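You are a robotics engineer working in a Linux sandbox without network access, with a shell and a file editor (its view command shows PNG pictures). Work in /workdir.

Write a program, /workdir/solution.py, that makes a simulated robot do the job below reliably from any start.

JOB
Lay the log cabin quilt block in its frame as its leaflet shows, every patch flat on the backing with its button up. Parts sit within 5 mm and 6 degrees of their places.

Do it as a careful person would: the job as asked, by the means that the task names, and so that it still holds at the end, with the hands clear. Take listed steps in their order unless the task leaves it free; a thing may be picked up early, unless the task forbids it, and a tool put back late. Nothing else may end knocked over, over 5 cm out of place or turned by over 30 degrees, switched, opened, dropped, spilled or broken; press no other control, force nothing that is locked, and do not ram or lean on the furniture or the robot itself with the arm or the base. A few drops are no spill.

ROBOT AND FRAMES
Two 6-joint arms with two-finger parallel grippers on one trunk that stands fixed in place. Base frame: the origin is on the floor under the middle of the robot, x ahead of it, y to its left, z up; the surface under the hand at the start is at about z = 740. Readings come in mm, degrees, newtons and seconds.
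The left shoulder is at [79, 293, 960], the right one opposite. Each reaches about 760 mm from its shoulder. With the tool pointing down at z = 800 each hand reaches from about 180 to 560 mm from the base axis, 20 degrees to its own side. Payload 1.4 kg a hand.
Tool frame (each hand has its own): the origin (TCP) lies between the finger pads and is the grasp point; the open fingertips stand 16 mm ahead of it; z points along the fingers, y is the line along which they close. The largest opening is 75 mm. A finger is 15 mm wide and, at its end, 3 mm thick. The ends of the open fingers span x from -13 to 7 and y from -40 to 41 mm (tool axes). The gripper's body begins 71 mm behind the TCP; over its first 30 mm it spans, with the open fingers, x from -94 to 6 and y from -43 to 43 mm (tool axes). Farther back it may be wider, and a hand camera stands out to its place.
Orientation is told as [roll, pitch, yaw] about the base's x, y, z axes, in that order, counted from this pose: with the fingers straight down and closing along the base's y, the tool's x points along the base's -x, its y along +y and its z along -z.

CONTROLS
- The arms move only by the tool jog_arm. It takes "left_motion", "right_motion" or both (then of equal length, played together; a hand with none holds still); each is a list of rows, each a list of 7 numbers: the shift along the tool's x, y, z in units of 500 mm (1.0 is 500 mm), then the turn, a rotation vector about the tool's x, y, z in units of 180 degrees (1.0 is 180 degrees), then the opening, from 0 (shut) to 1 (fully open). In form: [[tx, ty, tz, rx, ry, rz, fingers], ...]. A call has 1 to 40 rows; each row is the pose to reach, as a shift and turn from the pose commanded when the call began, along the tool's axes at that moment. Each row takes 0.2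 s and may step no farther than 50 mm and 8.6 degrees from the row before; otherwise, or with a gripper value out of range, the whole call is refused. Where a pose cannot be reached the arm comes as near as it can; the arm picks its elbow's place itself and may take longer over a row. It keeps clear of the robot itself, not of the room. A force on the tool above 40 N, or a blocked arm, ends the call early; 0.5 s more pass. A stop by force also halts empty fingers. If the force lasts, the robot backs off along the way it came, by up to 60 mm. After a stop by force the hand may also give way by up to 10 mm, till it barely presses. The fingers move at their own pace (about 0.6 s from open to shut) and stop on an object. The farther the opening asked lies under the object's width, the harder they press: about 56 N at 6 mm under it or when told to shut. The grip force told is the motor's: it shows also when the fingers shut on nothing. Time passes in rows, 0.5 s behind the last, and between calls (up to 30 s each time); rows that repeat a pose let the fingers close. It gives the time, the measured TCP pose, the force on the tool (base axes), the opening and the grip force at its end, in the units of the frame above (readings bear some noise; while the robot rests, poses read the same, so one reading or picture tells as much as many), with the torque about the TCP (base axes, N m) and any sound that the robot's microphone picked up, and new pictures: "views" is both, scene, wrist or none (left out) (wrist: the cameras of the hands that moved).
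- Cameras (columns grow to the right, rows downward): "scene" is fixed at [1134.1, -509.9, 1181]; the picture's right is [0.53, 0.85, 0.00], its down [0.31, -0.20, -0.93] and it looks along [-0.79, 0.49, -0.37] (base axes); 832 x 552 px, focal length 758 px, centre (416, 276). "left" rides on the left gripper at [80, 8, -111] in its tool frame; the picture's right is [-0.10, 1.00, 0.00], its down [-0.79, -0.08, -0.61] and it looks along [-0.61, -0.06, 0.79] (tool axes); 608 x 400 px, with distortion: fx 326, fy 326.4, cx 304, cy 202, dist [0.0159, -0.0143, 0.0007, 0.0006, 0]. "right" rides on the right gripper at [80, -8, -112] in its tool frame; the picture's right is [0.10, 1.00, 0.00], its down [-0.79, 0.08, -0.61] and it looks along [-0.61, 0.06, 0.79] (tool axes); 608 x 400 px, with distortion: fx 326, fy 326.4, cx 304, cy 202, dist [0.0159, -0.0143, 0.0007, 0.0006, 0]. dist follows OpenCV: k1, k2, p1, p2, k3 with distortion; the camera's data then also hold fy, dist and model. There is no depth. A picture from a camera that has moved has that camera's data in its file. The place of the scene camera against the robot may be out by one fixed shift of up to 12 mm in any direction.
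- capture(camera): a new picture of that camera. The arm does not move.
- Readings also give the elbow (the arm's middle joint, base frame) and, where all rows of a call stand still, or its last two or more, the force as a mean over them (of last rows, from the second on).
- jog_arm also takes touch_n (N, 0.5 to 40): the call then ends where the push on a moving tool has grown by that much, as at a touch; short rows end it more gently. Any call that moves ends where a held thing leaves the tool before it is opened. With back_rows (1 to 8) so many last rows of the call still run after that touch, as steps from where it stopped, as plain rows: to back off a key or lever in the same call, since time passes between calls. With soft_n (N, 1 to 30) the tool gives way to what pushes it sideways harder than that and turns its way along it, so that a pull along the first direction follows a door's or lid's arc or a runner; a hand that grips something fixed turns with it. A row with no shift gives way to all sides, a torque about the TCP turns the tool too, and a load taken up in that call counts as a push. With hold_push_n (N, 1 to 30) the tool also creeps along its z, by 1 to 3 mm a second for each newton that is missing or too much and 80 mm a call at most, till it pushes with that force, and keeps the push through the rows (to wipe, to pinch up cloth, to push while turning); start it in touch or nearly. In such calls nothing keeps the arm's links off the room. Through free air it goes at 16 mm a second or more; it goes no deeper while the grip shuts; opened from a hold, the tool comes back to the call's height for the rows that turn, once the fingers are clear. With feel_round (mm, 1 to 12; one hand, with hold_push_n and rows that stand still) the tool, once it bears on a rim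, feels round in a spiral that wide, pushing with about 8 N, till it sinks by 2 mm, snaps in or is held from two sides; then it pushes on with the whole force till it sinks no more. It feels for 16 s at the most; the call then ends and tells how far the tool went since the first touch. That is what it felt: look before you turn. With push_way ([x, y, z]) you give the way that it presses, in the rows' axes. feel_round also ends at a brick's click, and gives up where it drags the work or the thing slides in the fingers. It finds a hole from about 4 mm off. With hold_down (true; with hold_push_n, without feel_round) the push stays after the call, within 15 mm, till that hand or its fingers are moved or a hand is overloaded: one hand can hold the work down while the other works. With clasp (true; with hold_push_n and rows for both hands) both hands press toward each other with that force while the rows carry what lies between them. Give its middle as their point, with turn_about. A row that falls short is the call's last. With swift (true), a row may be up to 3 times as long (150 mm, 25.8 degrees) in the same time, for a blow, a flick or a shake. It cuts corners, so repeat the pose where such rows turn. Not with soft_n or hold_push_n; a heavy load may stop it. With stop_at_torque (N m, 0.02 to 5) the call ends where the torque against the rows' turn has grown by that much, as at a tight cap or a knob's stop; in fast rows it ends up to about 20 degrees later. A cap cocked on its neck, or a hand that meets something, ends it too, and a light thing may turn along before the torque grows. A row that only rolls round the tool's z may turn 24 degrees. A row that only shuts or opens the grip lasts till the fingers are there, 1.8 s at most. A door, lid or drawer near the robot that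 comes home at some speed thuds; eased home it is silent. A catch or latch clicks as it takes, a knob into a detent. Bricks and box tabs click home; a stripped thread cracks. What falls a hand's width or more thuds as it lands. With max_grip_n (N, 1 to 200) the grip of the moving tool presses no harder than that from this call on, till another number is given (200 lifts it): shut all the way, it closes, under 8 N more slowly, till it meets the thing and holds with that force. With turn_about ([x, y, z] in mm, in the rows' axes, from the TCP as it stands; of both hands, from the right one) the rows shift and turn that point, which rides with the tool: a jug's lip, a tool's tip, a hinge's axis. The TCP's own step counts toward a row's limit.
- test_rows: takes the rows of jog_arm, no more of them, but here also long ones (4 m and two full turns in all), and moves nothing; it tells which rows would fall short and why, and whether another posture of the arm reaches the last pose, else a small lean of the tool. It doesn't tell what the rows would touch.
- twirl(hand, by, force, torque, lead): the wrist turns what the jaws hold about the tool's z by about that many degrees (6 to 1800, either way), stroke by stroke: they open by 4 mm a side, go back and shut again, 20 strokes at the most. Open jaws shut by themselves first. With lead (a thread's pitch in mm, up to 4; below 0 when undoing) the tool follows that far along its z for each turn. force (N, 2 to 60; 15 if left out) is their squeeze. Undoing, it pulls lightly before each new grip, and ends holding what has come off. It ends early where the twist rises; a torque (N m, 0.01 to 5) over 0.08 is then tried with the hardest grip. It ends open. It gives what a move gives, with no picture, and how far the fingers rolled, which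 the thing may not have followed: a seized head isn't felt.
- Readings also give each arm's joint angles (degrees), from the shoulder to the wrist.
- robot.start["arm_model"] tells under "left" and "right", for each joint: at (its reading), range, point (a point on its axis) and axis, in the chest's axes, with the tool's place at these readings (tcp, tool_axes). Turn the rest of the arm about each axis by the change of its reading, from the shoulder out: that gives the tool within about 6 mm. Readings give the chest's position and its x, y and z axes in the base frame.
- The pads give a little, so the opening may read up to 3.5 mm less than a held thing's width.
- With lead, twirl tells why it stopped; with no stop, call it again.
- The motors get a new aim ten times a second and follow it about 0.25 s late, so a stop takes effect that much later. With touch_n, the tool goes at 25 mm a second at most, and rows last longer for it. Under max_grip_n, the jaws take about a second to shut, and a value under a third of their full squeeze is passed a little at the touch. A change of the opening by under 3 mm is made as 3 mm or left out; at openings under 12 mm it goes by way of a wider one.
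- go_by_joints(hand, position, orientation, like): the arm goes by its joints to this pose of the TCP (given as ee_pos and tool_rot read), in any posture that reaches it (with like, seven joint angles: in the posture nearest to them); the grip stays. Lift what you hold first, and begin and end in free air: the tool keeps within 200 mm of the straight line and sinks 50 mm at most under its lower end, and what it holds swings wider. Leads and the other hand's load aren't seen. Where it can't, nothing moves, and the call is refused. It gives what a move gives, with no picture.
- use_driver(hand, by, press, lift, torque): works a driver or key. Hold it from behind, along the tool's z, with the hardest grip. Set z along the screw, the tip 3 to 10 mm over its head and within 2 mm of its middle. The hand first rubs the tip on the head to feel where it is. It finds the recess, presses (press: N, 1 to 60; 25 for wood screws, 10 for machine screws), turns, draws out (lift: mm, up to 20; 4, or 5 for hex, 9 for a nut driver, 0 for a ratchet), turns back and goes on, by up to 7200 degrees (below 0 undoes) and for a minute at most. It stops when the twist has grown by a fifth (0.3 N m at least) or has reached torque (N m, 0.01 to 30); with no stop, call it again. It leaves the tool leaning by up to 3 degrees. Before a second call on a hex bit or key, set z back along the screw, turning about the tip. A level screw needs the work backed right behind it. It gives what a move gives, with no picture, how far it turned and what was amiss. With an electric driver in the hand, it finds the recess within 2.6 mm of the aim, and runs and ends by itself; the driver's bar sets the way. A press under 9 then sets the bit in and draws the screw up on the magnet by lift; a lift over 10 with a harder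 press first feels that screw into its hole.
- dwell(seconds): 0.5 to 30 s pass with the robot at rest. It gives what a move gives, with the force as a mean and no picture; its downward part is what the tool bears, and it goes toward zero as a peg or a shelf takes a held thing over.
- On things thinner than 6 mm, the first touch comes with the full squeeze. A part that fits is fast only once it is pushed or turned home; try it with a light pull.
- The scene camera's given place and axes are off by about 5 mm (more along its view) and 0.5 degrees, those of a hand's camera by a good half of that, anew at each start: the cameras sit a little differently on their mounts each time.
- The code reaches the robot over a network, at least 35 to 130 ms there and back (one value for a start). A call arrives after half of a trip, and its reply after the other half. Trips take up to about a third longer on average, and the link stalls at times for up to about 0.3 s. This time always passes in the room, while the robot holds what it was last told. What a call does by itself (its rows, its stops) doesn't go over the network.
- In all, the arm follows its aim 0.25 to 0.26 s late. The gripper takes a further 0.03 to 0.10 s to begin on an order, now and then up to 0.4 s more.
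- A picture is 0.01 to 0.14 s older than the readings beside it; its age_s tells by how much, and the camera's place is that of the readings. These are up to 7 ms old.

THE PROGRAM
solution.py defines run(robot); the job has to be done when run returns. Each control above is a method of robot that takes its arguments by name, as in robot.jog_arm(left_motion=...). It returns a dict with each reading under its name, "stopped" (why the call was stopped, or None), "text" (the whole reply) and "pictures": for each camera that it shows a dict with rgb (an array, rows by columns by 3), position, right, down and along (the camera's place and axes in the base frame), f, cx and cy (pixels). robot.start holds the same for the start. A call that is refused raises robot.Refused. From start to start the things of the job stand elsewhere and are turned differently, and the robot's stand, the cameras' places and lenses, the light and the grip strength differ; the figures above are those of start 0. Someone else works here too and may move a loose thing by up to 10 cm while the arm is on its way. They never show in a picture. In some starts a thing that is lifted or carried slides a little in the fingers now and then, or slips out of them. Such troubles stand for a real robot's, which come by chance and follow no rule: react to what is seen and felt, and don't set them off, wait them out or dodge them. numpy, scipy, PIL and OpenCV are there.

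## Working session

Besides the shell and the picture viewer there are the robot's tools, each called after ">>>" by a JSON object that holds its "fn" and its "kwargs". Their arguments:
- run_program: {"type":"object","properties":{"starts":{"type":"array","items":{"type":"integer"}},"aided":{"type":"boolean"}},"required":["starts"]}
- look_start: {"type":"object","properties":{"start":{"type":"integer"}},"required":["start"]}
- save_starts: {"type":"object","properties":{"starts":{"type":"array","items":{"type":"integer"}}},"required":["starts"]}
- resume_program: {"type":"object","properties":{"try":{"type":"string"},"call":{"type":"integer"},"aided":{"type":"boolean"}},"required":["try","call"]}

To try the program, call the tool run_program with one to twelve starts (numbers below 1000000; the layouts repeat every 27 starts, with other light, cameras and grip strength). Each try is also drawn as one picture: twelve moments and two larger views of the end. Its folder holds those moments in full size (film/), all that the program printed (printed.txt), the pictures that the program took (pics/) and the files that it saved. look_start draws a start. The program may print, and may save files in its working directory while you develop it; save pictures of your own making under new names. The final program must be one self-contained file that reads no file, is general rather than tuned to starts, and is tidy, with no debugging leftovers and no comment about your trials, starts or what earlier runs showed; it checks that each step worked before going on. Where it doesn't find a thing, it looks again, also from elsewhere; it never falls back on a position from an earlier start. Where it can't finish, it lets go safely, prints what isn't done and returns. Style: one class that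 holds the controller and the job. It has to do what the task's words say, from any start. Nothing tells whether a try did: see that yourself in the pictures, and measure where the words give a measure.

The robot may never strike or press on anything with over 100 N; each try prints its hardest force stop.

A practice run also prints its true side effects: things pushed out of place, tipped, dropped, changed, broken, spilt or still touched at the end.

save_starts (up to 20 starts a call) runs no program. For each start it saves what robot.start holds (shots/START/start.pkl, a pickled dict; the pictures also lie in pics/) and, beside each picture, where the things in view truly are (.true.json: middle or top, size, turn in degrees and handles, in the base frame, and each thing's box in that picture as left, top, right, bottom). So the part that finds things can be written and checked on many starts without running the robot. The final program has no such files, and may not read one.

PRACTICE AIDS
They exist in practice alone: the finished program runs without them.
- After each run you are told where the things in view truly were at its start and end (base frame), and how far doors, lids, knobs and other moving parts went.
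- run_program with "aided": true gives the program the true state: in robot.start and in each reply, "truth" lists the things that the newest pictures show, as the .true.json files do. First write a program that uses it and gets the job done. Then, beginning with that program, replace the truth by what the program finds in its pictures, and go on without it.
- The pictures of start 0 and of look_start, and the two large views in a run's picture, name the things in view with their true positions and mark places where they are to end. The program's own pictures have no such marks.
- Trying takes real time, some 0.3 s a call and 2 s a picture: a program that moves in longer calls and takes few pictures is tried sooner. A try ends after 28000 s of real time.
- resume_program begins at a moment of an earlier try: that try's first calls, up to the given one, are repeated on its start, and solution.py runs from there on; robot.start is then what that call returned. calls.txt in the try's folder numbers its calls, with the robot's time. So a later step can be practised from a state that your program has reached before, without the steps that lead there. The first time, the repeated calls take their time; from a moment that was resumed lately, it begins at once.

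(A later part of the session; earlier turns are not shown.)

```bash
cd /workdir && cat dev/part2.py
```

```text
    # ---- Keeping the map

    @staticmethod
    def uncertainty(view, sighting):
        """How far in mm a thing may seem to have moved since the sighting, a (hand, reading) pair."""
        if sighting is None or sighting[0] is not view.hand:
            return 30.0
        distance, angle = gap(sighting[1], view.reading)
        return min(30.0, 3 + 0.08 * distance + 0.15 * angle)

    @staticmethod
    def overlooks(view, pose, distance, slant):
        """Whether the camera is this near to the pose and sees it at no flatter a slant."""
        eye = view.camera[:3, 3] - pose[:3, 3]
        return norm(eye) < distance and norm(eye[:2]) < slant * eye[2]

    def in_view(self, view, patch, pose, free, slant):
        return (self.overlooks(view, pose, 330, slant)
                and self.sample(view, carry(pose, lattice(patch.half, WIDTH / 2, 5)), free)[1].mean() > 0.3)

    def track_load(self, view):
        """Measure how the carried patch sits in the fingers; it may have slid down in them."""
        hand, patch = view.hand, view.hand.load
        held, fits = view.camera @ inv(hand.mount) @ hand.grip, []
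        spread = (2, 2, 2, 4, 4, 4) if patch.length > PITCH else (2, 2, 0.5, 0.5, 0.5, 1.5)
        for reach, drop in ((0, 0), (4, 0), (6, 4), (8, 8)):
            guess = self.match_patch(view, patch, held @ planar(z=-drop), view.free, reach, 5)[1] if reach else held
            item = self.make_item(patch, guess, view.free, spread=spread)
            self.fit(view, [item], (3, 2, 1.5, 1, 1))
            fits.append((item.score - 0.012 * gap(held, item.pose)[0], item))
            if item.score > 0.75:
                break
        score, item = max(fits, key=lambda fit: fit[0])
        if score > 0.55:
            hand.grip = hand.mount @ item.in_camera
        return score > 0.55

    def in_frame(self):
        return [patch for patch in self.patches if patch.in_frame is not None]

    def track_frame(self, view, free, wanted):
        """The frame's pose in this view, if it shows, and its rim, if enough of that shows to be measured."""
        def measure(pose, coarse=()):
            beside = free & self.without(view, [(patch, pose @ patch.in_frame) for patch in self.in_frame()], 2.5)
            return self.confirm(view, self.make_item(self.frame, pose, beside), coarse)

        frame, rough, rim = self.frame, None, None
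        if frame.pose is not None and self.overlooks(view, frame.pose, 400, 5 if wanted else 1.6):
            score, pose = self.match_block(view, free, max(8, int(self.uncertainty(view, frame.seen))))
            rough, rim = (pose, measure(pose)) if score > 0.7 else (None, None)
            if wanted and not rim and not self.in_frame():
                # At a flat slant, a slight lean of the hand puts the rim far from where it is sought.
                view.hand.doubt = view.hand.doubt + np.diag([0, 1.5, 1.5]) ** 2
                rim = measure(pose, (16, 12, 8, 6))
        if wanted and rough is None and not rim:
            guesses = self.frame_guesses(self.overhead(view, TABLE + BACKING))
            if frame.pose is not None:
                turns = [90 * round((heading(frame.pose) - heading(guess)) / 90) for guess in guesses]
                guesses = [guess @ planar(yaw=turn) for guess, turn in zip(guesses, turns)] + [frame.pose]
            rim = self.best_of(map(measure, guesses))
        return rim.pose if rim else rough, rim

    def frame_from(self, anchors):
        """The frame's pose as the patches that lie in it give it."""
        inside, outside = (np.concatenate([self.footprint(item.thing, pose(item)) for item in anchors]) @ (1, 1j)
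                           for pose in (lambda item: item.thing.in_frame, lambda item: item.pose))
        turn = np.angle(np.vdot(inside - inside.mean(), outside - outside.mean()))
        place = outside.mean() - inside.mean() * np.exp(1j * turn)
        return planar(place.real, place.imag, TABLE + BACKING, np.degrees(turn))

    def track_patch(self, view, patch, guess, free, reach, alone):
        score, pose = self.match_patch(view, patch, guess, free, int(reach), 2, alone)
        item = self.make_item(patch, pose, free, alone)
        item.prior = level(pose, patch.pose[2, 3])
        return self.confirm(view, item) if score > 0.3 else None

    def follow_patch(self, view, patch, free, block, sought):
        """The patch, if it lies flat where the map has it; block is the frame's pose in this view."""
        reach = self.uncertainty(view, patch.seen)
        if patch.pose is None or not self.lies_flat(patch, patch.pose):
            return None
        if patch.in_frame is not None:
            slant = 2.2 if patch.length > PITCH else SQUARE_SLANT
            shows = block is not None and self.in_view(view, patch, block @ patch.in_frame, free, slant)
            return self.track_patch(view, patch, block @ patch.in_frame, free, 7, False) if shows else None
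        if not self.in_view(view, patch, patch.pose, free, 5 if sought else 1.4):
            return None
        items = [self.track_patch(view, patch, patch.pose, free, reach, True)] if reach < 9 else []
        for height in (0, 5, -5, 10) if sought else (0,) * (not any(items)):
            items.append(self.search_patch(view, patch, free, [raised(patch.pose, height)], max(int(reach), 12)))
            if any(item and item.score > 0.88 for item in items):
                break
        return self.best_of(items)

    def guess_places(self, view, patch):
        view.ground = view.ground or self.overhead(view, TABLE + THICK / 2)
        return [self.laid_flat(guess) for guess in self.patch_guesses(view.ground, patch)]

    def fit_flat(self, view, items, rims):
        """Correct the hand's error by the rims and by those patches that agree on one level; gives the latter."""
        def rise(item):
            outline = carry(inv(item.in_camera) @ item.freed.in_camera, corners(item.thing.half, WIDTH / 2))
            caution = 1.5 if item.alone or item.thing.length > PITCH else 2.5 / max(item.share, 0.1)
            return outline[:, 2].max() / (4.5 + caution * norm(self.vagueness(view, item)[:, 2]))

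        for item in items:
            item.freed = self.make_item(item.thing, item.pose, item.free, item.alone, ASKEW)
            self.fit(view, [item.freed], (2, 1.5, 1, 1))
        while items or rims:
            change, doubt = self.fit(view, items + rims, (1.5, 1, 1))
            highest = max(items, key=rise, default=None)
            if highest is None or rise(highest) < 1:
                view.hand.error, view.hand.doubt = view.hand.error + change, doubt
                self.develop(view)
                break
            items = [item for item in items if item is not highest]
        return items

    def observe(self, view, wanted=()):
        """Bring the map up to date from a view, searching all of it for the wanted things; gives the things seen."""
        hand, frame = view.hand, self.frame
        drift = (self.uncertainty(view, hand.looked) - 2) / 28
        hand.doubt = hand.doubt + np.diag(np.array([3.5, 0.8, 0.8]) ** 2) * drift
        hand.looked = (hand, view.reading)
        self.develop(view)
        seen, free, items = [], view.free, []
        if hand.load:
            seen += [hand.load] if self.track_load(view) else []
            free = self.without(view, [(hand.load, view.camera @ inv(hand.mount) @ hand.grip)])
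        block, rim = self.track_frame(view, free, any(thing is frame or thing.in_frame is not None for thing in wanted))
        for patch in self.patches:
            if patch is not hand.load:
                item = self.follow_patch(view, patch, free, block, patch in wanted)
                if patch in wanted and not item:
                    item = self.search_patch(view, patch, free, self.guess_places(view, patch))
                items += [item] if item else []
        anchors = [item for item in items if item.thing.in_frame is not None and item.thing.length > PITCH
                   and block is not None and gap(item.pose, block @ item.thing.in_frame)[0] < 15]
        # Under a carried patch little of the rim shows, and the strips already laid are the better guide.
        rims = [rim] if rim and not (hand.load and anchors) else []
        items = self.fit_flat(view, items, rims)
        if block is not None:
            pose = rim.pose if rims else self.frame_from(anchors) if anchors else block
            self.record(frame, level(pose, TABLE + BACKING), hand.looked)
        for item in items:
            self.record_patch(view, item.thing, level(item.pose, item.prior[2, 3]))
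        seen += [item.thing for item in items] + [frame] * bool(rims or (hand.load and anchors))
        if len(wanted) == 1 and wanted[0] is not frame and wanted[0] not in seen:
            patch = wanted[0]
            known = [] if patch.pose is None else [self.laid_flat(patch.pose)]
            item = self.search_askew(view, patch, free, known + self.guess_places(view, patch))
            if item:
                self.record_patch(view, patch, self.at_rest(view, patch, item.pose))
                seen.append(patch)
        return seen

    def at_rest(self, view, patch, pose):
        """A freely fitted pose, moved along the line of sight to lie flat unless the patch is clearly askew."""
        eye, flat = view.camera[:3, 3], self.laid_flat(pose)
        flat[:3, 3] = eye + (pose[:3, 3] - eye) * (flat[2, 3] - eye[2]) / (pose[2, 3] - eye[2])
        return flat if self.lies_flat(patch, pose) else pose

    def laid_flat(self, pose):
        return level(pose, self.floor_under(pose) + THICK)

    def lies_flat(self, patch, pose):
        return carry(pose, corners(patch.half, WIDTH / 2))[:, 2].max() < self.floor_under(pose) + THICK + 5

    def floor_under(self, pose):
        """The height of what a patch at this place lies on."""
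        inside = self.frame.pose is not None and abs((inv(self.frame.pose) @ pose)[:2, 3]).max() < RIM_IN
        return TABLE + BACKING * inside

    def record_patch(self, view, patch, pose):
        """Note a patch's measured pose. A laid square seen at a flat slant can only bear the map out, not better it."""
        if patch.length == PITCH and self.is_laid(patch) and not self.overlooks(view, pose, 330, SQUARE_SLANT):
            pose = patch.pose if self.lies_flat(patch, pose) and gap(patch.pose, pose)[0] < 8 else pose
        self.record(patch, pose, view.hand.looked)

    def record(self, thing, pose, sighting):
        """Note a thing's pose. Patches in the frame go with it; a print seen turned round is turned in the record."""
        if thing is self.frame:
            for patch in self.in_frame():
                patch.pose = pose @ patch.in_frame
        else:
            if thing.pose is not None:
                turn = thing.period * round((heading(thing.pose) - heading(pose)) / thing.period)
                pose, thing.print = pose @ planar(yaw=turn), np.ascontiguousarray(np.rot90(thing.print, turn // 90))
            thing.in_frame = inv(self.frame.pose) @ pose if self.floor_under(pose) > TABLE else None
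        thing.pose, thing.seen = pose, sighting
        self.paint(self.bare, self.footprint(thing, margin=22), 1)

    def map_table(self, view):
        """Add the bare table that this view shows to the map."""
        rows, columns = np.indices(MAP_SHAPE)
        points = np.dstack([MAP_CORNER + np.dstack([columns, rows]) * MAP_CELL, np.full(MAP_SHAPE, TABLE)])
        image, seen = self.sample(view, points)
        plain = (norm(chroma(image), axis=2) < 0.09) & (image[..., 1] > 0.35) & (seen > 0)
        plain &= (norm(points - view.camera[:3, 3], axis=2) < 520) & (points[..., 0] > TABLE_EDGE)
        self.bare |= cv2.morphologyEx(np.uint8(plain), cv2.MORPH_OPEN, np.ones((3, 3), np.uint8))

    def footprint(self, thing, pose=None, margin=0.0):
        outline = corners(thing.half + margin, thing.half_width + margin)
        return carry(thing.pose if pose is None else pose, outline)[:, :2]

    @staticmethod
    def paint(image, outline, value):
        cells = np.int32(np.round((outline - MAP_CORNER) / MAP_CELL))
        return cv2.fillConvexPoly(image, cv2.convexHull(cells), value)

    @staticmethod
    def overlap(outline, other):
        hulls = [cv2.convexHull(np.float32(points)) for points in (outline, other)]
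        return cv2.intersectConvexConvex(*hulls)[0] > 0

    def open_table(self):
        """The map of where things may be put or drawn, were the patches and the frame not there."""
        table = cv2.morphologyEx(self.bare, cv2.MORPH_CLOSE, np.ones((5, 5), np.uint8))
        table = cv2.erode(table, np.ones((9, 9), np.uint8))
        if self.leaflet is not None:
            foot = carry(self.leaflet @ planar(y=LEAFLET_DEPTH / 2), corners(LEAFLET_HALF + 25, LEAFLET_DEPTH / 2 + 25))
            self.paint(table, foot[:, :2], 0)
        return table

    # ---- Moving

    @staticmethod
    def posture(hand, poses):
        """For each tool pose, the elbow's place and how far, roughly in mm, the nearest joint is from its end."""
        side, down = poses[..., :3, 0], poses[..., :3, 2]
        wrist = poses[..., :3, :3] @ WRIST + poses[..., :3, 3] - hand.base
        radius = norm(wrist[..., :2], axis=-1)
        out, up = wrist * (1, 1, 0) / radius[..., None], np.array([0, 0, 1.0])
        pitch = np.arctan2((down * out).sum(-1), down[..., 2]) % (2 * np.pi)
        far, high = radius - 20 - WRIST_LINK * np.sin(pitch), wrist[..., 2] - WRIST_LINK * np.cos(pitch)
        span = np.hypot(far, high)
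        bend = np.arccos(np.clip((span ** 2 - UPPER_ARM ** 2 - FOREARM ** 2) / (2 * UPPER_ARM * FOREARM), -1, 1))
        lift = np.arctan2(far, high) - np.arctan2(FOREARM * np.sin(bend), UPPER_ARM + FOREARM * np.cos(bend))
        unrolled = np.cos(pitch)[..., None] * out - np.sin(pitch)[..., None] * up
        roll = np.arctan2((np.cross(unrolled, side) * down).sum(-1), (unrolled * side).sum(-1))
        elbow = hand.base + 20 * out + UPPER_ARM * (np.sin(lift)[..., None] * out + np.cos(lift)[..., None] * up)
        limits = [513 - span, radius - 90, 3 * (158 - np.degrees(bend)), 2 * (117 - abs(np.degrees(roll))),
                  4 * (87.5 - abs(np.degrees(pitch - lift - bend) - 13.8))]
        return elbow, np.min(limits, 0)

    def leaflet_distance(self, points):
        """How far these points are from the wedge that the leaflet's board and foot enclose."""
        x, y, z = np.moveaxis(carry(inv(self.leaflet), points), -1, 0)
        face = z * np.cos(np.radians(LEAFLET_SLOPE)) - y * np.sin(np.radians(LEAFLET_SLOPE))
        section = np.max([face, y - LEAFLET_DEPTH, z - LEAFLET_HEIGHT, 0 * x], 0)
        return np.hypot(section, np.maximum(abs(x) - LEAFLET_HALF, 0))

    def slack(self, hand, poses, opening=0.0):
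        """How far, roughly in mm, each tool pose is from a joint's end and from touching the leaflet or the trunk."""
        fingertips = [(0, side * max(opening / 2 - 12, 0), 0, 18) for side in (-1, 1)]
        (elbow, joints), balls = self.posture(hand, poses), np.vstack([HAND_BALLS, fingertips])
        if hand.load:
            ends = carry(hand.grip, [(sign * (hand.load.half - 12), 0, -6) for sign in (-1, 1)])
            balls = np.vstack([balls, np.column_stack([ends, (16, 16)])])
        middles = np.einsum("...ij,nj->...ni", poses[..., :3, :3], balls[:, :3]) + poses[..., None, :3, 3]
        x, y, z = np.moveaxis(middles - hand.base, -1, 0)
        plate = np.hypot(np.maximum(x - PLATE_FRONT, 0), np.maximum(abs(z + PLATE_DROP) - PLATE_HALF, 0))
        shoulder = norm([x, y, np.minimum(z + 60, 0)], axis=0) - SHOULDER
        limits = [joints, (np.minimum(plate, shoulder) - balls[:, 3]).min(-1) + self.daring / 2]
        for pose in hand.refused:
            limits.append(norm((poses - pose)[..., :3, :] * (50, 50, 50, 1), axis=(-2, -1)) - 15)
        if self.leaflet is not None:
            wrist = middles[..., 9:10, :]
            forearm = wrist + (elbow[..., None, :] - wrist) * [[0.25], [0.5], [0.75], [1]]
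            gaps = self.leaflet_distance(np.concatenate([middles, forearm], -2)) - np.r_[balls[:, 3], 42, 42, 42, 50]
            limits.append(gaps.min(-1) - 15 + self.daring)
        return np.min(limits, 0)

    def room(self, hand, poses, opening=0.0):
        """The slack for true tool poses."""
        return self.slack(hand, self.corrected(hand, poses, -1), opening)

    @staticmethod
    def line(hand, start, end, stride=28.0):
        """Tool poses from start (left out) to end, a row apart, turning the way that the wrist can."""
        angles = []
        for pose in (start, end):
            roll, pitch, yaw = roll_pitch_yaw(pose)
            bearing = np.degrees(np.arctan2(pose[1, 3] - hand.base[1], pose[0, 3] - hand.base[0]))
            angles.append(np.array([roll, pitch, bearing + wrap(yaw - bearing)]))
        shift, turn = end[:3, 3] - start[:3, 3], angles[1] - angles[0]
        count = int(max(norm(shift) / stride, norm(turn) / min(6.0, stride / 2))) + 1
        shares = np.arange(1, count + 1)[:, None] / count
        turns = Rotation.from_euler("xyz", angles[0] + shares * turn, degrees=True).as_matrix()
        return rigid(turns * (-1, 1, -1), start[:3, 3] + shares * shift)

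    def jog(self, hand, poses, opening=None, **options):
        """Command these poses, one a row; raises if the arm is stopped or falls short."""
        hand.asked = hand.asked if opening is None else opening
        poses, reply = list(poses), None
        while poses:
            rows, lag = [], gap(hand.command, hand.reading)[0]
            for pose in poses[:40]:
                step = untwist(inv(hand.command) @ pose)
                if rows and norm(step[3:]) > 120:
                    break
                rows.append(np.r_[step[:3] / 500, step[3:] / 180, min(hand.asked / FULL_OPENING, 1.0)].tolist())
            reply = self.robot.jog_arm(**{hand.name + "_motion": rows}, **options)
            hand.command, poses = poses[len(rows) - 1], poses[len(rows):]
            self.read(hand, reply)
            if reply["stopped"] or "out of reach" in reply["text"]:
                aim, hand.command, hand.adrift = hand.command, hand.reading, True
                self.check_grip(hand)
                hand.refused.append(aim)
                raise RuntimeError(f"the {hand.name} arm fell short ({reply['stopped'] or 'out of reach'})")
            if gap(hand.command, hand.reading)[0] > max(28, lag + 2):
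                raise RuntimeError(f"the {hand.name} arm is held back")
        return reply

    @staticmethod
    def check_grip(hand):
        if hand.load and hand.opening < 8:
            raise RuntimeError(f"the {hand.load.name} slipped from the fingers")

    def set_fingers(self, hand, opening):
        self.jog(hand, [hand.command] * 4, opening)

    def snapshot(self, hand):
        return self.make_view(self.jog(hand, [hand.command], views="wrist")["pictures"][hand.name], hand)

    def look(self, hand, *wanted):
        """Take a picture and update the map; tells whether all the wanted things were seen."""
        seen = self.observe(self.snapshot(hand), [thing for thing in wanted if thing is not hand.load])
        return all(thing in seen for thing in wanted)

    def travel(self, hand, goal, opening=None):
        """Take the hand to a pose in free air, up first and round the leaflet where need be."""
        for other in self.hands:
            if other is not hand and not other.parked:
                self.park(other)
        self.route(hand, self.corrected(hand, goal, -1), opening)

    def free_way(self, hand, first, last, opening):
        """The straight legs of the shortest way between two poses that keeps clear of the leaflet and the trunk."""
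        bearings = np.radians(np.array([-15, 15, 40, 65]) * -hand.side)
        tiers = [(CARRYING_HEIGHT + 10, 0)] + ([] if hand.load else [(930, 5), (1080, 35)])
        stops = [first, last, raised(first, last[2, 3] - first[2, 3])]
        stops += [tool_poses((*hand.base[:2] + radius * np.array([np.cos(bearing), np.sin(bearing)]), z),
                             np.degrees(bearing), tilt)
                  for z, tilt in tiers for radius in (280, 380) for bearing in bearings]
        ends = np.array([first, last])
        tightest = self.slack(hand, ends, opening) - 3
        # Stops scattered inward of each end lead out of a narrow corner.
        for end in ends:
            steps = self.chance.uniform((-60, -20, 0, -70), (60, 220, 80, 70), (600, 4)) * (1, -hand.side, 1, 1)
            turns = Rotation.from_euler("z", steps[:, 3:], degrees=True).as_matrix()
            nearby = rigid(turns @ end[:3, :3], end[:3, 3] + steps[:, :3])
            stops += list(nearby[self.slack(hand, nearby, opening) > 12][:40])

        def is_clear(leg):
            needed = (tightest + 0.1 * norm(leg[:, None, :3, 3] - ends[:, :3, 3], axis=2)).min(1)
            return (self.slack(hand, leg, opening) >= np.minimum(needed, 12)).all()

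        queue, reached = [(0, 0, 0, [])], set()
        while queue:
            cost, index, _, legs = heappop(queue)
            if index in reached or (legs and not is_clear(legs[-1])):
                continue
            if index == 1:
                return legs
            reached.add(index)
            for other in set(range(len(stops))) - reached:
                leg = self.line(hand, stops[index], stops[other])
                heappush(queue, (cost + len(leg) + 2 + 4 * (other != 1), other, index, legs + [leg]))
        hand.refused.append(last)
        raise RuntimeError(f"there is no free way for the {hand.name} hand")

    def route(self, hand, goal, opening=None):
        """Go up to carrying height, across by a free way and down to the goal, which is given as it will read."""
        first, last = (raised(pose, max(0, CARRYING_HEIGHT - self.corrected(hand, pose)[2, 3]))
                       for pose in (hand.command, goal))
        # A hand at its limit rises at a slant, toward its shoulder or away from the trunk.
        shifts = np.array([(0, 0, 0), -20 * self.arm_axes(hand, first)[:, 0], (20, 0, 0)])
        firsts = rigid(first[:3, :3], first[:3, 3] + shifts)
        first = firsts[np.minimum(self.slack(hand, firsts), 3).argmax()]
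        legs = [self.line(hand, hand.command, first, 16), *self.free_way(hand, first, last, opening or hand.asked),
                self.line(hand, last, goal, 16)]
        hand.parked = False
        self.jog(hand, [pose for leg in legs for pose in (*leg, leg[-1])], opening)
        if hand.adrift:
            self.anchor(hand)

    def anchor(self, hand):
        """Give the command afresh in base axes: rows are relative, and after a stop their origin is not known."""
        with suppress(self.robot.Refused):
            reply = self.robot.go_by_joints(hand=hand.name, position=hand.command[:3, 3].tolist(),
                                            orientation=roll_pitch_yaw(hand.command).tolist(), like=hand.joints)
            self.read(hand, reply)
            hand.adrift = bool(reply["stopped"])

    def back_off(self, hand):
        """Rise straight up, as the hand may stand close by the leaflet, leaning no more than the wrist needs."""
        poses = np.array([raised(hand.command, 45) @ twist(np.r_[0, 0, 0, 0, -tilt, 0]) for tilt in (0, 10, 20, 30)])
        self.jog(hand, self.line(hand, hand.command, poses[np.minimum(self.slack(hand, poses), 12).argmax()], 16))

    def park(self, hand):
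        """Put the hand high up at its own side, out of the other one's way."""
        self.route(hand, tool_poses(hand.base + (300, 40 * hand.side, 130), 8.0 * hand.side, 35.0))
        hand.parked = True

    def settle(self, hand, goal):
        """Bring the hand exactly to a nearby pose: a tremble that dies away frees the joints from their friction."""
        aim = self.corrected(hand, goal, -1)
        axes = np.column_stack([self.arm_axes(hand, aim), (0, 0, 1)])
        phases = np.arange(20)[:, None] * 2 * np.pi / 5 + (0, 1, -np.pi / 2)
        tremble = np.cos(phases) * (2.5, 2.5, 5) * np.linspace(0.95, 0, 20)[:, None]
        self.jog(hand, [*self.line(hand, hand.command, aim, 10), *rigid(aim[:3, :3], aim[:3, 3] + tremble @ axes.T)])

    def lower(self, hand, goals, stride):
        """Lead the hand down through these poses, allowing for how it trails; it gives way to what it meets."""
        poses = [hand.command]
        for goal in goals:
            trail = self.arm_axes(hand, goal)[:, 0] * TRAIL_OUT + (0, 0, TRAIL_UP)
            poses += list(self.line(hand, poses[-1], planar(*-trail) @ self.corrected(hand, goal, -1), stride))
            poses.append(poses[-1])
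        self.jog(hand, poses[1:])

    def strain(self, hand, poses, margin, opening=0.0):
        """A cost for tool poses that grows as they near their limits, and is endless within the margin.

        After a failure it has a random part, so that the next attempt is made in another way.
        """
        slack = self.room(hand, poses, opening)
        whim = self.chance.random(slack.shape) * self.failures / 2
        return np.where(slack > margin, np.exp(-np.maximum(slack, 0) / 25) + whim, np.inf)

    def view_from(self, hand, point, height, turn=0.0):
        """Take the camera to that height, with this point of the table in its clear field; tells whether it could."""
        bearing = np.degrees(np.arctan2(point[1] - hand.base[1], point[0] - hand.base[0]))
        yaws, tilts = (grid.ravel() for grid in np.meshgrid(np.arange(-120, 121, 10), np.arange(-25, 41, 5)))
        poses = tool_poses(np.zeros(3), bearing + yaws, tilts)
        rays = poses[:, :3, :3] @ (-0.47, 0, 0.88)
        cameras = (*point[:2], TABLE) + rays * height / rays[:, 2:]
        poses[:, :3, 3] = cameras - poses[:, :3, :3] @ hand.mount[:3, 3]
        costs = self.strain(hand, poses, 12, FULL_OPENING) + ((tilts + 15) / 30) ** 2 + ((yaws - turn) / 70) ** 2
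        # From over the plate, the table's near edge is hidden.
        costs += (np.maximum(hand.base[0] + PLATE_FRONT + 20 - cameras[:, 0], 0) / 25) ** 2
        costs[poses[:, 2, 3] < CARRYING_HEIGHT] = np.inf
        if np.isfinite(costs.min()):
            with suppress(RuntimeError):
                self.travel(hand, poses[costs.argmin()], FULL_OPENING)
                return True
        return False
```

View /workdir/runs/043_start5037/film.png

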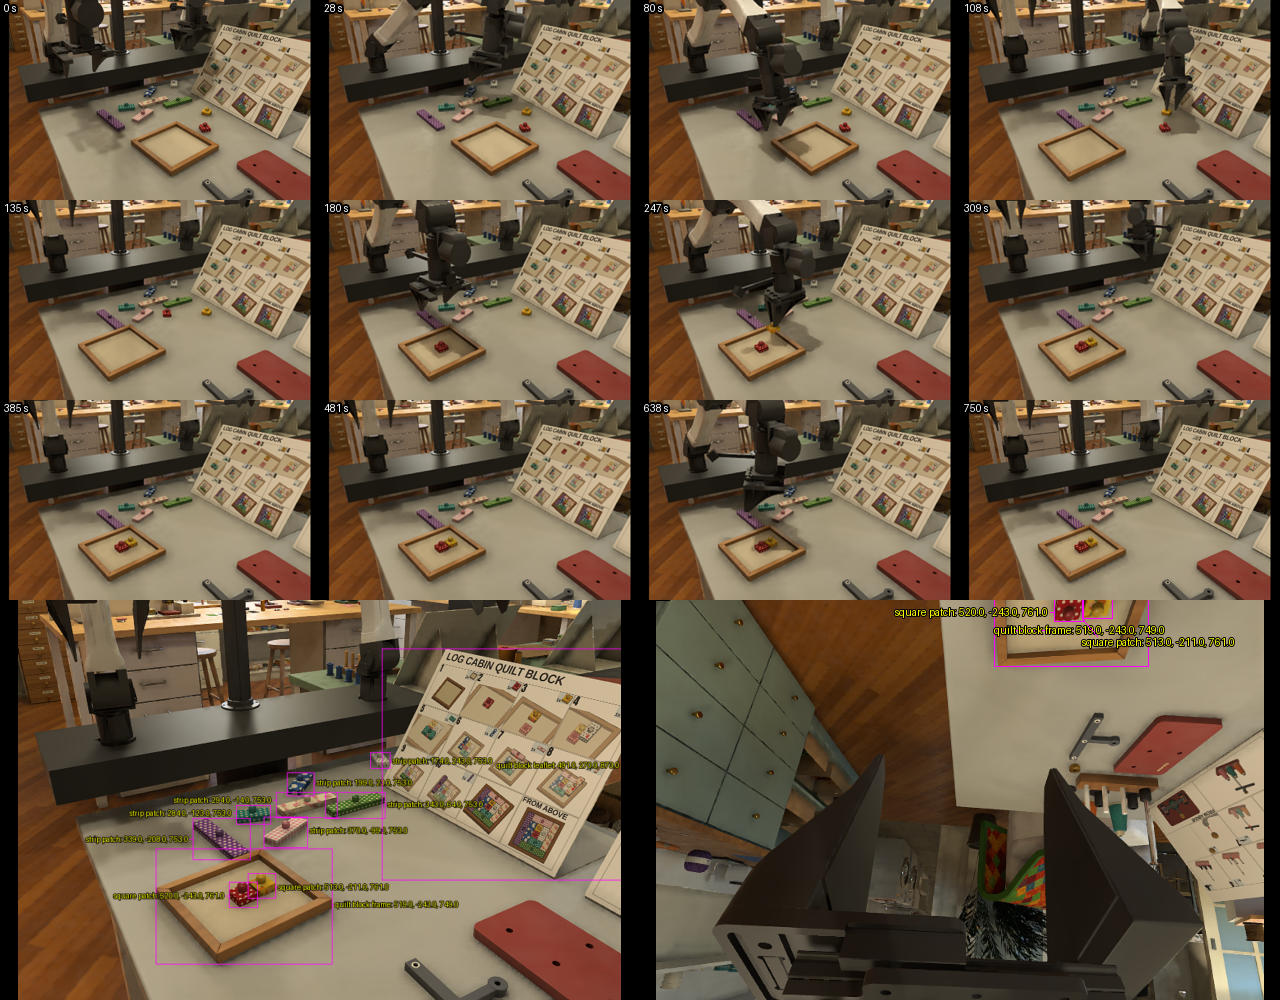

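```bash
cd /workdir && sed -n 1,260p dev/part1.py | cut -c1-160
```

```text
"""Lay the log cabin quilt block in its frame.

The hand cameras find each patch by its print and the frame by its rim. The frame is drawn within reach, and the
patches are carried by their buttons and laid in the leaflet's order, each one checked before the next. The arms keep
clear of the leaflet; if it stands on the work, one hand holds it aside meanwhile and then puts it back.

Poses are 4 x 4 matrices in mm. A patch's origin is the middle of its top face, with x along its length. The frame's
origin is the middle of its backing.
"""
import base64
from contextlib import suppress
from functools import partial
from heapq import heappop, heappush
from types import SimpleNamespace as Record

import cv2
import numpy as np
from numpy.linalg import inv, norm
from scipy.spatial.transform import Rotation

# The block in the leaflet's order: colour, length, column, row and turn of each patch.
BLOCK = [("red", 30, 0, 0, 0), ("yellow", 30, 0, 1, 0), ("white", 60, 1, 0.5, 90), ("teal", 60, 0.5, -1, 0),
         ("blue", 90, -1, 0, 90), ("pink", 90, 0, 2, 0), ("cream", 120, 2, 0.5, 90), ("green", 120, 0.5, -2, 0),
         ("purple", 150, -2, 0, 90)]
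# The table's height, and the nearest that it may come to the trunk.
TABLE, TABLE_EDGE = 740.0, 150.0
# The block's grid, and a patch's width and thickness.
PITCH, WIDTH, THICK = 30.0, 29.5, 13.0
# The button's radius at several heights.
BUTTON = [(0, 7.3), (2.3, 7.3), (4.5, 7.3), (6.8, 7.3), (9, 7.3), (11, 6.5), (12.5, 5)]
# The frame: the backing's height, the rim's height above it, the rim's inner and outer half widths, and the colours.
BACKING, RIM_TOP, RIM_IN, RIM_OUT = 8.2, 9.7, 75.5, 89.5
WOOD, LINEN = np.array([1.0, 0.73, 0.47]) * 0.7, np.array([1.0, 0.95, 0.8])
# The leaflet is a board that leans back over its foot; its origin is the middle of the board's lower edge.
LEAFLET_HALF, LEAFLET_DEPTH, LEAFLET_HEIGHT, LEAFLET_SLOPE = 212.0, 193.0, 265.0, 60.0
BOARD_MIDDLE = np.array([0.0, 76.0, 131.6])

# Outline of the two shut fingers as a hand camera sees it, in tool axes.
FINGERS = np.array([
    [(-42.7, -2.1, -29.8), (-4.7, 0.0, 11.1), (8.5, -1.4, 16.3), (6.3, -8.3, -11.9), (6.2, -24.2, -49.3),
     (6.3, -24.3, -59.9)],
    [(-43.6, 0.7, -28.3), (-6.6, -1.6, 14.6), (7.3, -0.4, 18.8), (7.4, 5.6, -12.7), (8.5, 21.6, -52.9),
     (9.0, 19.9, -59.2)]])
# The least doubt that one picture leaves about a pose, in mm and degrees.
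BLUR, SQUARE_BLUR = np.array([0.15, 0.15, 0.5, 0.3, 0.3, 0.1]), np.array([0.3, 0.3, 2.5, 2.0, 2.0, 0.8])
# The flattest sight, as run over rise, at which a square can be measured among its neighbours.
SQUARE_SLANT = 0.8
# How far a fit may stray from its guess, for a thing that lies flat and for one that may lie askew.
FLAT, ASKEW = (8, 8, 0.2, 0.1, 0.1, 8), (8, 8, 12, 20, 20, 8)
# Corrections to a hand camera's focal length and centre.
LENS_GAIN, LENS_SHIFT = 1.01, (-0.5, 1.8)
# Balls that enclose the hand: middle in tool axes, and radius.
HAND_BALLS = np.array([(0, 0, 0, 18), (-12, 18, -30, 24), (-12, -18, -30, 24), (-15, 44, -62, 26), (-15, -44, -62, 26),
                       (-70, 38, -74, 32), (-70, -38, -74, 32), (-44, 0, -135, 42), (-44, 0, -190, 50),
                       (-44, 0, -240, 45), (35, 0, -125, 22), (88, 0, -120, 22)], float)
# The plate that carries the arms: its front, its middle below the shoulders and half its height; the shoulders' radius.
PLATE_FRONT, PLATE_DROP, PLATE_HALF, SHOULDER = 108.0, 127.0, 30.0, 60.0
# The arm's links; in tool axes, the wrist and the point about which the hand leans off its reading.
UPPER_ARM, FOREARM, WRIST_LINK = 264.0, 252.2, 73.8
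WRIST, PIVOT = (-44.0, 0.0, -166.6), (-35.0, 0.0, -230.0)
FULL_OPENING, BUTTON_OPENING = 75.0, 24.0
# How high a hand waits over a thing, how far below the backing a patch is pressed, and the lowest that a hand travels.
HOVER, PRESS, CARRYING_HEIGHT = 54.0, 5.0, TABLE + 84
# How far a hand that comes down stays outside and above its command.
TRAIL_OUT, TRAIL_UP = 1.0, 3.0
# The points of the table that are looked at first.
SURVEY = [(640, -110), (510, -220), (350, -270), (240, -190), (250, -20), (400, -20), (240, 230), (400, 140), (580, 70)]
# The map of the table, with columns along x and rows along y.
MAP_CORNER, MAP_CELL, MAP_SHAPE = np.array([100.0, -600.0]), 4.0, (300, 200)


def planar(x=0.0, y=0.0, z=0.0, yaw=0.0):
    """The level pose at this place, turned by yaw degrees."""
    cos, sin = np.cos(np.radians(yaw)), np.sin(np.radians(yaw))
    return np.array([[cos, -sin, 0, x], [sin, cos, 0, y], [0, 0, 1, z], [0, 0, 0, 1.0]])


def rigid(rotation, place):
    """The poses with these rotation matrices and places."""
    pose = np.zeros(np.broadcast_shapes(np.shape(rotation)[:-2], np.shape(place)[:-1]) + (4, 4))
    pose[..., :3, :3], pose[..., :3, 3], pose[..., 3, 3] = rotation, place, 1
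    return pose


def twist(step):
    """The pose for a shift in mm followed by a rotation vector in degrees."""
    return rigid(Rotation.from_rotvec(step[3:], degrees=True).as_matrix(), step[:3])


def twist_about(point, step):
    """The motion, in base axes, that turns about this point and shifts."""
    return planar(*point) @ twist(step) @ planar(*-point)


def untwist(pose):
    return np.r_[pose[:3, 3], Rotation.from_matrix(pose[:3, :3]).as_rotvec(degrees=True)]


def carry(pose, points):
    return np.asarray(points) @ pose[:3, :3].T + pose[:3, 3]


def heading(pose):
    return np.degrees(np.arctan2(pose[1, 0], pose[0, 0]))


def wrap(angle, period=360.0):
    return (angle + period / 2) % period - period / 2


def level(pose, z):
    return planar(pose[0, 3], pose[1, 3], z, heading(pose))


def raised(pose, height):
    return planar(z=height) @ pose


def over(poses, height):
    """The tool poses this high above these; higher up they also draw back along their lean and away from the trunk."""
    away = np.multiply.outer(np.maximum(225 - poses[..., 0, 3], 0), (1, 0, 0)) - poses[..., :3, 2] * (30, 30, 0)
    return rigid(poses[..., :3, :3], poses[..., :3, 3] + away * max(height - 18, 0) / (HOVER - 18) + (0, 0, height))


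def tool_poses(places, yaws, tilts):
    """Tool poses whose fingers point down, lean away from their camera by tilt and are turned by yaw."""
    yaws, tilts = np.broadcast_arrays(yaws, tilts)
    angles = np.column_stack([0 * yaws.ravel(), -tilts.ravel(), yaws.ravel()])
    turns = Rotation.from_euler("xyz", angles, degrees=True).as_matrix().reshape(yaws.shape + (3, 3))
    return rigid(turns * (-1, 1, -1), places)


def roll_pitch_yaw(pose):
    """A tool pose's orientation as the robot tells it."""
    return Rotation.from_matrix(pose[:3, :3] * (-1, 1, -1)).as_euler("xyz", degrees=True)


def gap(pose, other):
    """How far two poses are apart, in mm and in degrees."""
    step = untwist(inv(pose) @ other)
    return norm(step[:3]), norm(step[3:])


def corners(half_x, half_y, z=0.0):
    return np.array([(half_x, half_y, z), (-half_x, half_y, z), (-half_x, -half_y, z), (half_x, -half_y, z)])


def lattice(half_x, half_y, step=1.0):
    """Points that cover a rectangle about the origin like the pixels of a picture."""
    x, y = np.meshgrid(np.arange(step / 2 - half_x, half_x, step), np.arange(step / 2 - half_y, half_y, step))
    return np.dstack([x, y, 0 * x])


def blur(image, sigma, seen=None):
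    """A Gaussian blur, over the seen pixels alone where they are given."""
    if seen is None:
        return cv2.GaussianBlur(image, (0, 0), sigma)
    return blur(image * seen[..., None], sigma) / (blur(seen, sigma)[..., None] + 1e-4)


def contrast(image, seen, sigma, wide=4):
    """The pattern of a picture, freed from its lighting."""
    mean = blur(image, wide, seen)
    return (blur(image, sigma, seen) - mean) / (mean.mean(2, keepdims=True) + 0.1) * seen[..., None]


def chroma(rgb):
    logs = np.log(np.maximum(rgb, 0) + 0.05)
    return logs - logs.mean(-1, keepdims=True)


def decode(text):
    data = np.frombuffer(base64.b64decode(text), np.uint8)
    return cv2.imdecode(data, cv2.IMREAD_COLOR)[..., ::-1].astype(np.float32)


class QuiltLayer:
    """The controller of the two arms and the job that they do."""

    def __init__(self, robot):
        self.robot = robot
        self.hands = [self.make_hand(name, side) for name, side in (("right", -1), ("left", 1))]
        prints, ends = decode(PRINTS) / 136, np.cumsum([entry[1] for entry in BLOCK])
        self.patches = [
            Record(name=f"{colour} patch", length=length, half=(length - PITCH + WIDTH) / 2, half_width=WIDTH / 2,
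                   print=prints[:, end - length:end], cell=planar(column * PITCH, row * PITCH, THICK, turn),
                   period=90 if length == PITCH else 180, blur=SQUARE_BLUR if length == PITCH else BLUR,
                   pose=None, seen=None, in_frame=None)
            for (colour, length, column, row, turn), end in zip(BLOCK, ends)]
        self.frame = Record(name="frame", half=RIM_OUT, half_width=RIM_OUT, period=90, blur=BLUR, pose=None, seen=None)
        self.leaflet_face = decode(LEAFLET).mean(2)
        self.leaflet = self.leaflet_home = self.holder = self.lost = None
        self.daring, self.failures, self.chance = 0.0, 0, np.random.default_rng(0)
        self.bare = np.zeros(MAP_SHAPE, np.uint8)

    def make_hand(self, name, side):
        """An arm's state. Its error is how it lies off its readings; load and grip are what it carries, and how."""
        start = self.robot.start
        hand = Record(name=name, side=side, base=np.array(start["chest position"]) + (60, 300 * side, 0),
                      error=np.zeros(3), doubt=np.diag([5.0, 2.5, 2.5]) ** 2, white=np.ones(3), load=None,
                      grip=None, origin=None, looked=None, parked=False, refused=[], adrift=False)
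        self.read(hand, start)
        hand.command, hand.asked = hand.reading, hand.opening
        hand.mount = inv(hand.reading) @ self.camera_pose(start["pictures"][name])
        return hand

    @staticmethod
    def read(hand, reply):
        turn = Rotation.from_euler("xyz", reply[hand.name + "_tool_rot"], degrees=True).as_matrix()
        hand.reading = rigid(turn * (-1, 1, -1), reply[hand.name + "_ee_pos"])
        hand.opening, hand.joints = reply[hand.name + "_opening"], reply[hand.name + "_joint angles"]

    # ---- Cameras

    @staticmethod
    def camera_pose(picture):
        axes = np.column_stack([picture["right"], picture["down"], picture["along"]])
        return rigid(Rotation.from_matrix(axes).as_matrix(), picture["position"])

    @staticmethod
    def arm_axes(hand, poses):
        """The level axes along and across the plane in which the arm stands for each tool pose."""
        out = (poses[..., :3, :3] @ WRIST + poses[..., :3, 3] - hand.base) * (1, 1, 0)
        return np.stack([out, np.cross((0, 0, 1), out)], -1) / norm(out, axis=-1)[..., None, None]

    def error_steps(self, hand, poses):
        """The shift and turn of the tool, in base axes, for a unit of each part of the hand's error.

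        The error holds the wrist's height and its two leans. Place and heading are taken as read.
        """
        axes, steps = self.arm_axes(hand, poses), np.zeros(poses.shape[:-2] + (6, 3))
        sinking = np.cross((poses[..., :3, :3] @ PIVOT)[..., None], axes, axis=-2)[..., 2, :]
        steps[..., 2, 0], steps[..., 2, 1:], steps[..., 3:, 1:] = 1, np.radians(sinking), axes
        return steps

    def corrected(self, hand, poses, sign=1):
        """The true tool poses for readings, or with sign -1 the readings for true poses."""
        steps = self.error_steps(hand, poses) @ hand.error * sign
        turns = Rotation.from_rotvec(steps[..., 3:], degrees=True).as_matrix()
        return rigid(turns @ poses[..., :3, :3], poses[..., :3, 3] + steps[..., :3])

    def true_pose(self, hand):
        return self.corrected(hand, hand.reading)

    def make_view(self, picture, hand=None):
        """A picture with its lens and, for a hand's camera, the readings that go with it."""
        view = Record(hand=hand, raw=picture["rgb"], camera=self.camera_pose(picture),
                      focal=np.array([picture["f"], picture.get("fy", picture["f"])], float),
                      centre=np.array([picture["cx"], picture["cy"]], float), dist=picture.get("dist", np.zeros(5)))
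        if hand:
            view.focal, view.centre = view.focal * LENS_GAIN, view.centre + LENS_SHIFT
            view.reading, view.opening = hand.reading, hand.opening
        return self.develop(view)

    def develop(self, view):
        """Place the view's camera, blank the gripper and scale the colours so that the table is white."""
        hand, rgb = view.hand, blur(view.raw.astype(np.float32), 0.7)
        view.free, view.ground = np.ones(rgb.shape[:2], np.uint8), None
        if hand:
            view.camera = self.corrected(hand, view.reading) @ hand.mount
```

```bash
cd /workdir && cat dev/debug.py dev/build.py dev/ed.py dev/case.py dev/tr.sh; cat dev/t_plate.py; cat dev/t_cover.py; nproc
```

```text
import sys, pickle, time, traceback, inspect
np.set_printoptions(precision=1, suppress=True, linewidth=200)


class Tap:
    def __init__(s, robot):
        s.r, s.start, s.Refused, s.log, s.clock = robot, robot.start, robot.Refused, [], 0

    def __getattr__(s, name):
        def call(**kw):
            reply = getattr(s.r, name)(**kw)
            s.clock = reply.get("clock", s.clock)
            keep = {k: v for k, v in reply.items() if k != "text" or reply.get("stopped") or "out of reach" in v}
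            keep["pictures"] = {c: {**p, "rgb": cv2.imencode(".png", p["rgb"])[1]} for c, p in reply.get("pictures", {}).items()}
            s.log.append((name, kw, keep))
            return reply
        return call


class Debug(QuiltLayer):
    out, states = [], {}

    def say(s, *a):
        s.out.append(f"{len(s.robot.log)} " + " ".join(str(x) for x in a))

    def observe(s, view, wanted=()):
        s.states[len(s.robot.log)] = pickle.dumps(({k: v for k, v in vars(s).items() if k in ("hands", "patches", "frame", "leaflet")}, view.hand.name, [w.name for w in wanted]))
        t = time.time(); seen = super().observe(view, wanted); h = view.hand; tool = view.camera @ inv(h.mount)
        line = f"look {h.name[0]} {tool[:3, 3].round().astype(int)} e{h.error} op{view.opening} " + ",".join(x.name[:2] for x in seen)
        if h.load:
            rel = untwist(inv(h.load.cell) @ inv(s.frame.pose) @ tool @ h.grip @ planar(yaw=h.load.period * round((heading(s.frame.pose @ h.load.cell) - heading(tool @ h.grip)) / h.load.period)))
            c = h.load.cell[:3, :3]; line += f" held{h.grip[:3, 3]} " + (f"cell{np.r_[c @ rel[:3], rel[3:]]}" if norm(rel[:2]) < 40 else "")
        for w in wanted if len(wanted) < 3 else ():
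            if w.pose is not None and not h.load:
                line += f" {w.name}@{(inv(tool) @ w.pose)[:3, 3]}" if w is not s.frame else f" frame{w.pose[:2, 3]} {heading(w.pose):.1f}"
        s.say(line, f"{time.time() - t:.1f}s")
        return seen

    def block(s):
        s.say("block", " ".join(f"{p.name[:2]}{np.r_[(p.in_frame - p.cell)[:2, 3], wrap(heading(p.in_frame) - heading(p.cell), p.period)]}" for p in s.patches if p.in_frame is not None), [p.name for p in s.patches if not s.lies_flat(p, p.pose)] or "")

    def lay(s, hand, patch, *a):
        s.say("LAY", patch.name, hand.name, f"tilt {np.degrees(np.arccos(min(1, -a[0][2, 2]))):.0f} yaw {heading(a[0]):.0f}")
        super().lay(hand, patch, *a)

    def inspect(s):
        super().inspect(); s.block()

    def set_aside(s, patch, *a):
        s.say("ASIDE", patch.name); super().set_aside(patch, *a)

    def plan_place(s):
        p = super().plan_place(); s.say("PLACE", *((p[:2, 3], heading(p)) if p is not None else ("[none]",))); return p

    def survey(s):
        super().survey(); s.say("MAP", [(t.name[:2], *t.pose[:2, 3].round().astype(int).tolist(), round(heading(t.pose))) for t in s.things()])

    def recover(s):
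        s.say("RECOVER"); super().recover()

    def step(s):
        try:
            return super().step()
        except Exception:
            s.say("FAIL", traceback.format_exc().strip().split("\n")[-1], [f.name for f in traceback.extract_tb(sys.exc_info()[2])][2:]); raise

    def press(s, hand, poses):
        s.say("PRESS", len(poses)); return super().press(hand, poses)


def run(robot):
    tap = Tap(robot); q = Debug(tap); t = time.time()
    try:
        q.do_job()
    except Exception:
        q.say(traceback.format_exc()); print(traceback.format_exc()[-600:])
    finally:
        open("trace.txt", "w").write("\n".join(q.out) + "\n")
        pickle.dump((robot.start, tap.log), open("log.pkl", "wb"))
        pickle.dump(q.states, open("states.pkl", "wb"))
        print(len(tap.log), "calls", round(time.time() - t), "s")
import base64,sys,textwrap,os
D=os.path.dirname(os.path.abspath(__file__))
def blob(f): return '"""\n'+'\n'.join(textwrap.wrap(base64.b64encode(open(f'{D}/{f}','rb').read()).decode(),120))+'\n"""'
def source(parts):
    s=''.join(open(f'{D}/{p}').read() for p in parts if os.path.exists(f'{D}/{p}'))
    return s+f'\n\n# The nine prints side by side at 1 mm a pixel, as a JPEG picture.\nPRINTS = {blob("prints.jpg")}\n\n# The face of the leaflet at 8 mm a pixel, as a JPEG picture.\nLEAFLET = {blob("leaflet.jpg")}\n'
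def load():
    open(f'{D}/_sol.py','w').write(source(['part1.py','part2.py','part3.py'])); import importlib; sys.path.insert(0,D); return importlib.import_module('_sol')
if __name__=='__main__':
    s=source(['part1.py','part2.py','part3.py'])
    for extra in sys.argv[1:]: s+='\n\n'+open(f'{D}/{extra}').read()
    compile(s,'solution.py','exec'); open(f'{D}/../solution.py','w').write(s); print(len(s.split('\n')),'lines')
def sub(f,*pairs):
    f='/workdir/dev/'+f; s=open(f).read()
    for a,b in pairs:
        assert s.count(a)==1,(f,a,s.count(a)); s=s.replace(a,b)
    open(f,'w').write(s)
def cut(f,a,b,new):
    f='/workdir/dev/'+f; s=open(f).read(); assert s.count(a)==1,(a,s.count(a)); i=s.index(a); j=s.index(b,i+1) if b else len(s); open(f,'w').write(s[:i]+new+s[j:])
import sys,pickle,glob,numpy as np,cv2
sys.path.insert(0,'/workdir/dev')
import build,show; S=build.load()
from vis import grid
from types import SimpleNamespace as NS
np.set_printoptions(precision=2,suppress=True,linewidth=200)
_c={}
def data(run):
    if run not in _c:
        d=glob.glob(f'/workdir/runs/{run}*')[0]; _c.clear(); _c[run]=(*show.load(d),pickle.load(open(d+'/states.pkl','rb')))
    return _c[run]
def case(run,n,cls=None):
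    start,log,states=data(run); q=(cls or S.QuiltLayer)(NS(start=start)); st,name,wanted=pickle.loads(states[n])
    fresh=[p.print for p in q.patches]
    for p,f in zip(st['patches'],fresh):
        p.print=max((np.ascontiguousarray(np.rot90(f,r)) for r in range(0,4,p.period//90)),key=lambda a:-abs(a-p.print).sum())
        p.blur=S.SQUARE_BLUR if p.length==30 else S.BLUR
    st['frame'].blur=S.BLUR; st['frame'].half=st['frame'].half_width=S.RIM_OUT
    for p in st['patches']: p.half_width=S.WIDTH/2
    for h in st["hands"]: h.refused=[]; h.drift=getattr(h,"drift",np.zeros(3))
    vars(q).update(st); hand=[h for h in q.hands if h.name==name][0]
    view=q.make_view(show.pic(log,n),hand)
    return q,hand,view,[t for t in q.things() if t.name in wanted]
def big(im,k=6): return cv2.resize(np.uint8(np.clip(im[...,::-1]*150,0,255)),None,fx=k,fy=k,interpolation=cv2.INTER_NEAREST)
#!/bin/bash
# usage: tr.sh RUN [grep-pattern] [from] [to]
cat /workdir/runs/$1*/trace.txt | awk -v a=${3:-0} -v b=${4:-99999} '($1+0>=a && $1+0<=b)' | grep -E "${2:-.}" | sed 's/look //; s/ [0-9.]*s$//; s/  */ /g; s/\[ /[/g' | cut -c1-${W:-170}
import sys; sys.path.insert(0,'dev')
from t_plan import *
q=world(15); print(q.leaflet[:2,3],S.heading(q.leaflet)); L=q.leaflet
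p=min(q.patches,key=lambda p:p.pose[0,3])
def parts(h,P):
    balls=S.HAND_BALLS; elbow,joints=q.posture(h,P)
    m=np.einsum("...ij,nj->...ni",P[...,:3,:3],balls[:,:3])+P[...,None,:3,3]
    x,y,z=np.moveaxis(m-h.base,-1,0)
    plate=(np.hypot(np.maximum(x-S.PLATE_FRONT,0),np.maximum(abs(z+S.PLATE_DROP)-S.PLATE_HALF,0))-balls[:,3]).min(-1)
    sh=(np.linalg.norm([x,y,np.minimum(z+60,0)],axis=0)-S.SHOULDER-balls[:,3]).min(-1)
    w=m[...,9:10,:]; f=w+(elbow[...,None,:]-w)*[[0.25],[0.5],[0.75],[1]]
    room=(q.leaflet_distance(np.concatenate([m,f],-2))-np.r_[balls[:,3],42,42,42,50]).min(-1)
    return np.stack([joints,plate,sh,room],-1)
for x in (190,180,170):
  p.pose[0,3]=x
  for h in q.hands:
    grips,yaws,tilts=q.grips(np.array([0,0,1.0]),np.arange(0,360,10),np.r_[-35:51:5,52.5,55])
    P=p.pose@grips
    sl=np.min([parts(h,S.over(P,z)) for z in (0,18,54)],0)
    cam=(S.over(P,54)@h.mount)[:,:3,3]; b=p.pose[:3,3]
    xs=b[0]+(cam[:,0]-b[0])*110/(cam[:,2]-753)-168
    for i in np.argsort(-sl.min(1))[:5]:
        print(x,h.name,'tilt',tilts[i],'yaw',round(S.heading(P[i]@np.diag([-1,1,-1,1]))),'joints/plate/shoulder/leaflet',sl[i],'sight',xs[i].round())
import sys; sys.path.insert(0,'dev')
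from t_plan import *
def good(q,hand,pose,patch,pic):
    hand.reading=pose; hand.opening=75.; v=q.make_view(pic,hand)
    P=S.carry(patch.pose,S.lattice(patch.half,S.WIDTH/2,5)); seen=q.sample(v,P)[1]>0
    C=v.camera[:3,3]; L=P[...,None,:]+np.linspace(0,1,40)[:,None]*(C-P[...,None,:])
    blocked=((L[...,0]<hand.base[0]+S.PLATE_FRONT)&(abs(L[...,2]-hand.base[2]+S.PLATE_DROP)<S.PLATE_HALF)).any(-1)
    if q.leaflet is not None: blocked|=(q.leaflet_distance(L)<=0)[...,2:].any(-1)&(q.leaflet_distance(P)>0)
    ok=seen&~blocked; n=ok.shape[1]
    return ok.mean()>0.7 and ok[:,n//2-1:n//2+1].all() and q.overlooks(v,patch.pose,380,1.1)
def one(s):
    q=world(s); poses=[]; out=[]
    q.travel=lambda h,g,o=None: poses.append((h,g))
    for pt in S.SURVEY: q.view_from(q.nearest_hand(pt),pt,270)
    n=len(poses)
    for turn in (40,-40):
        for pt in SW:
            for h in sorted(q.hands,key=lambda h:np.linalg.norm(h.base[:2]-pt)):
                if q.view_from(h,pt,230,turn): break
    for p in q.patches:
        g=[good(q,h,pose,p,q.robot.start['pictures'][h.name]) for h,pose in poses]
        if sum(g[:n])==0: out.append(f'{p.name[:2]}{p.pose[:2,3].round().astype(int).tolist()} {sum(g[:n])}/{sum(g[n:])}@{(g[n:]+[True]).index(True)}')
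    return s,n,len(poses)-n,out
SW=[(x, y) for x in (230, 370, 510, 650) for y in (-260, -90, 80, 250)]
if __name__=='__main__':
    from multiprocessing import Pool
    with Pool(2) as P:
        for r in P.imap(one,[s for s in range(40) if s%27!=3]):
            if r[3] or r[1]<9: print(*r)
2
```

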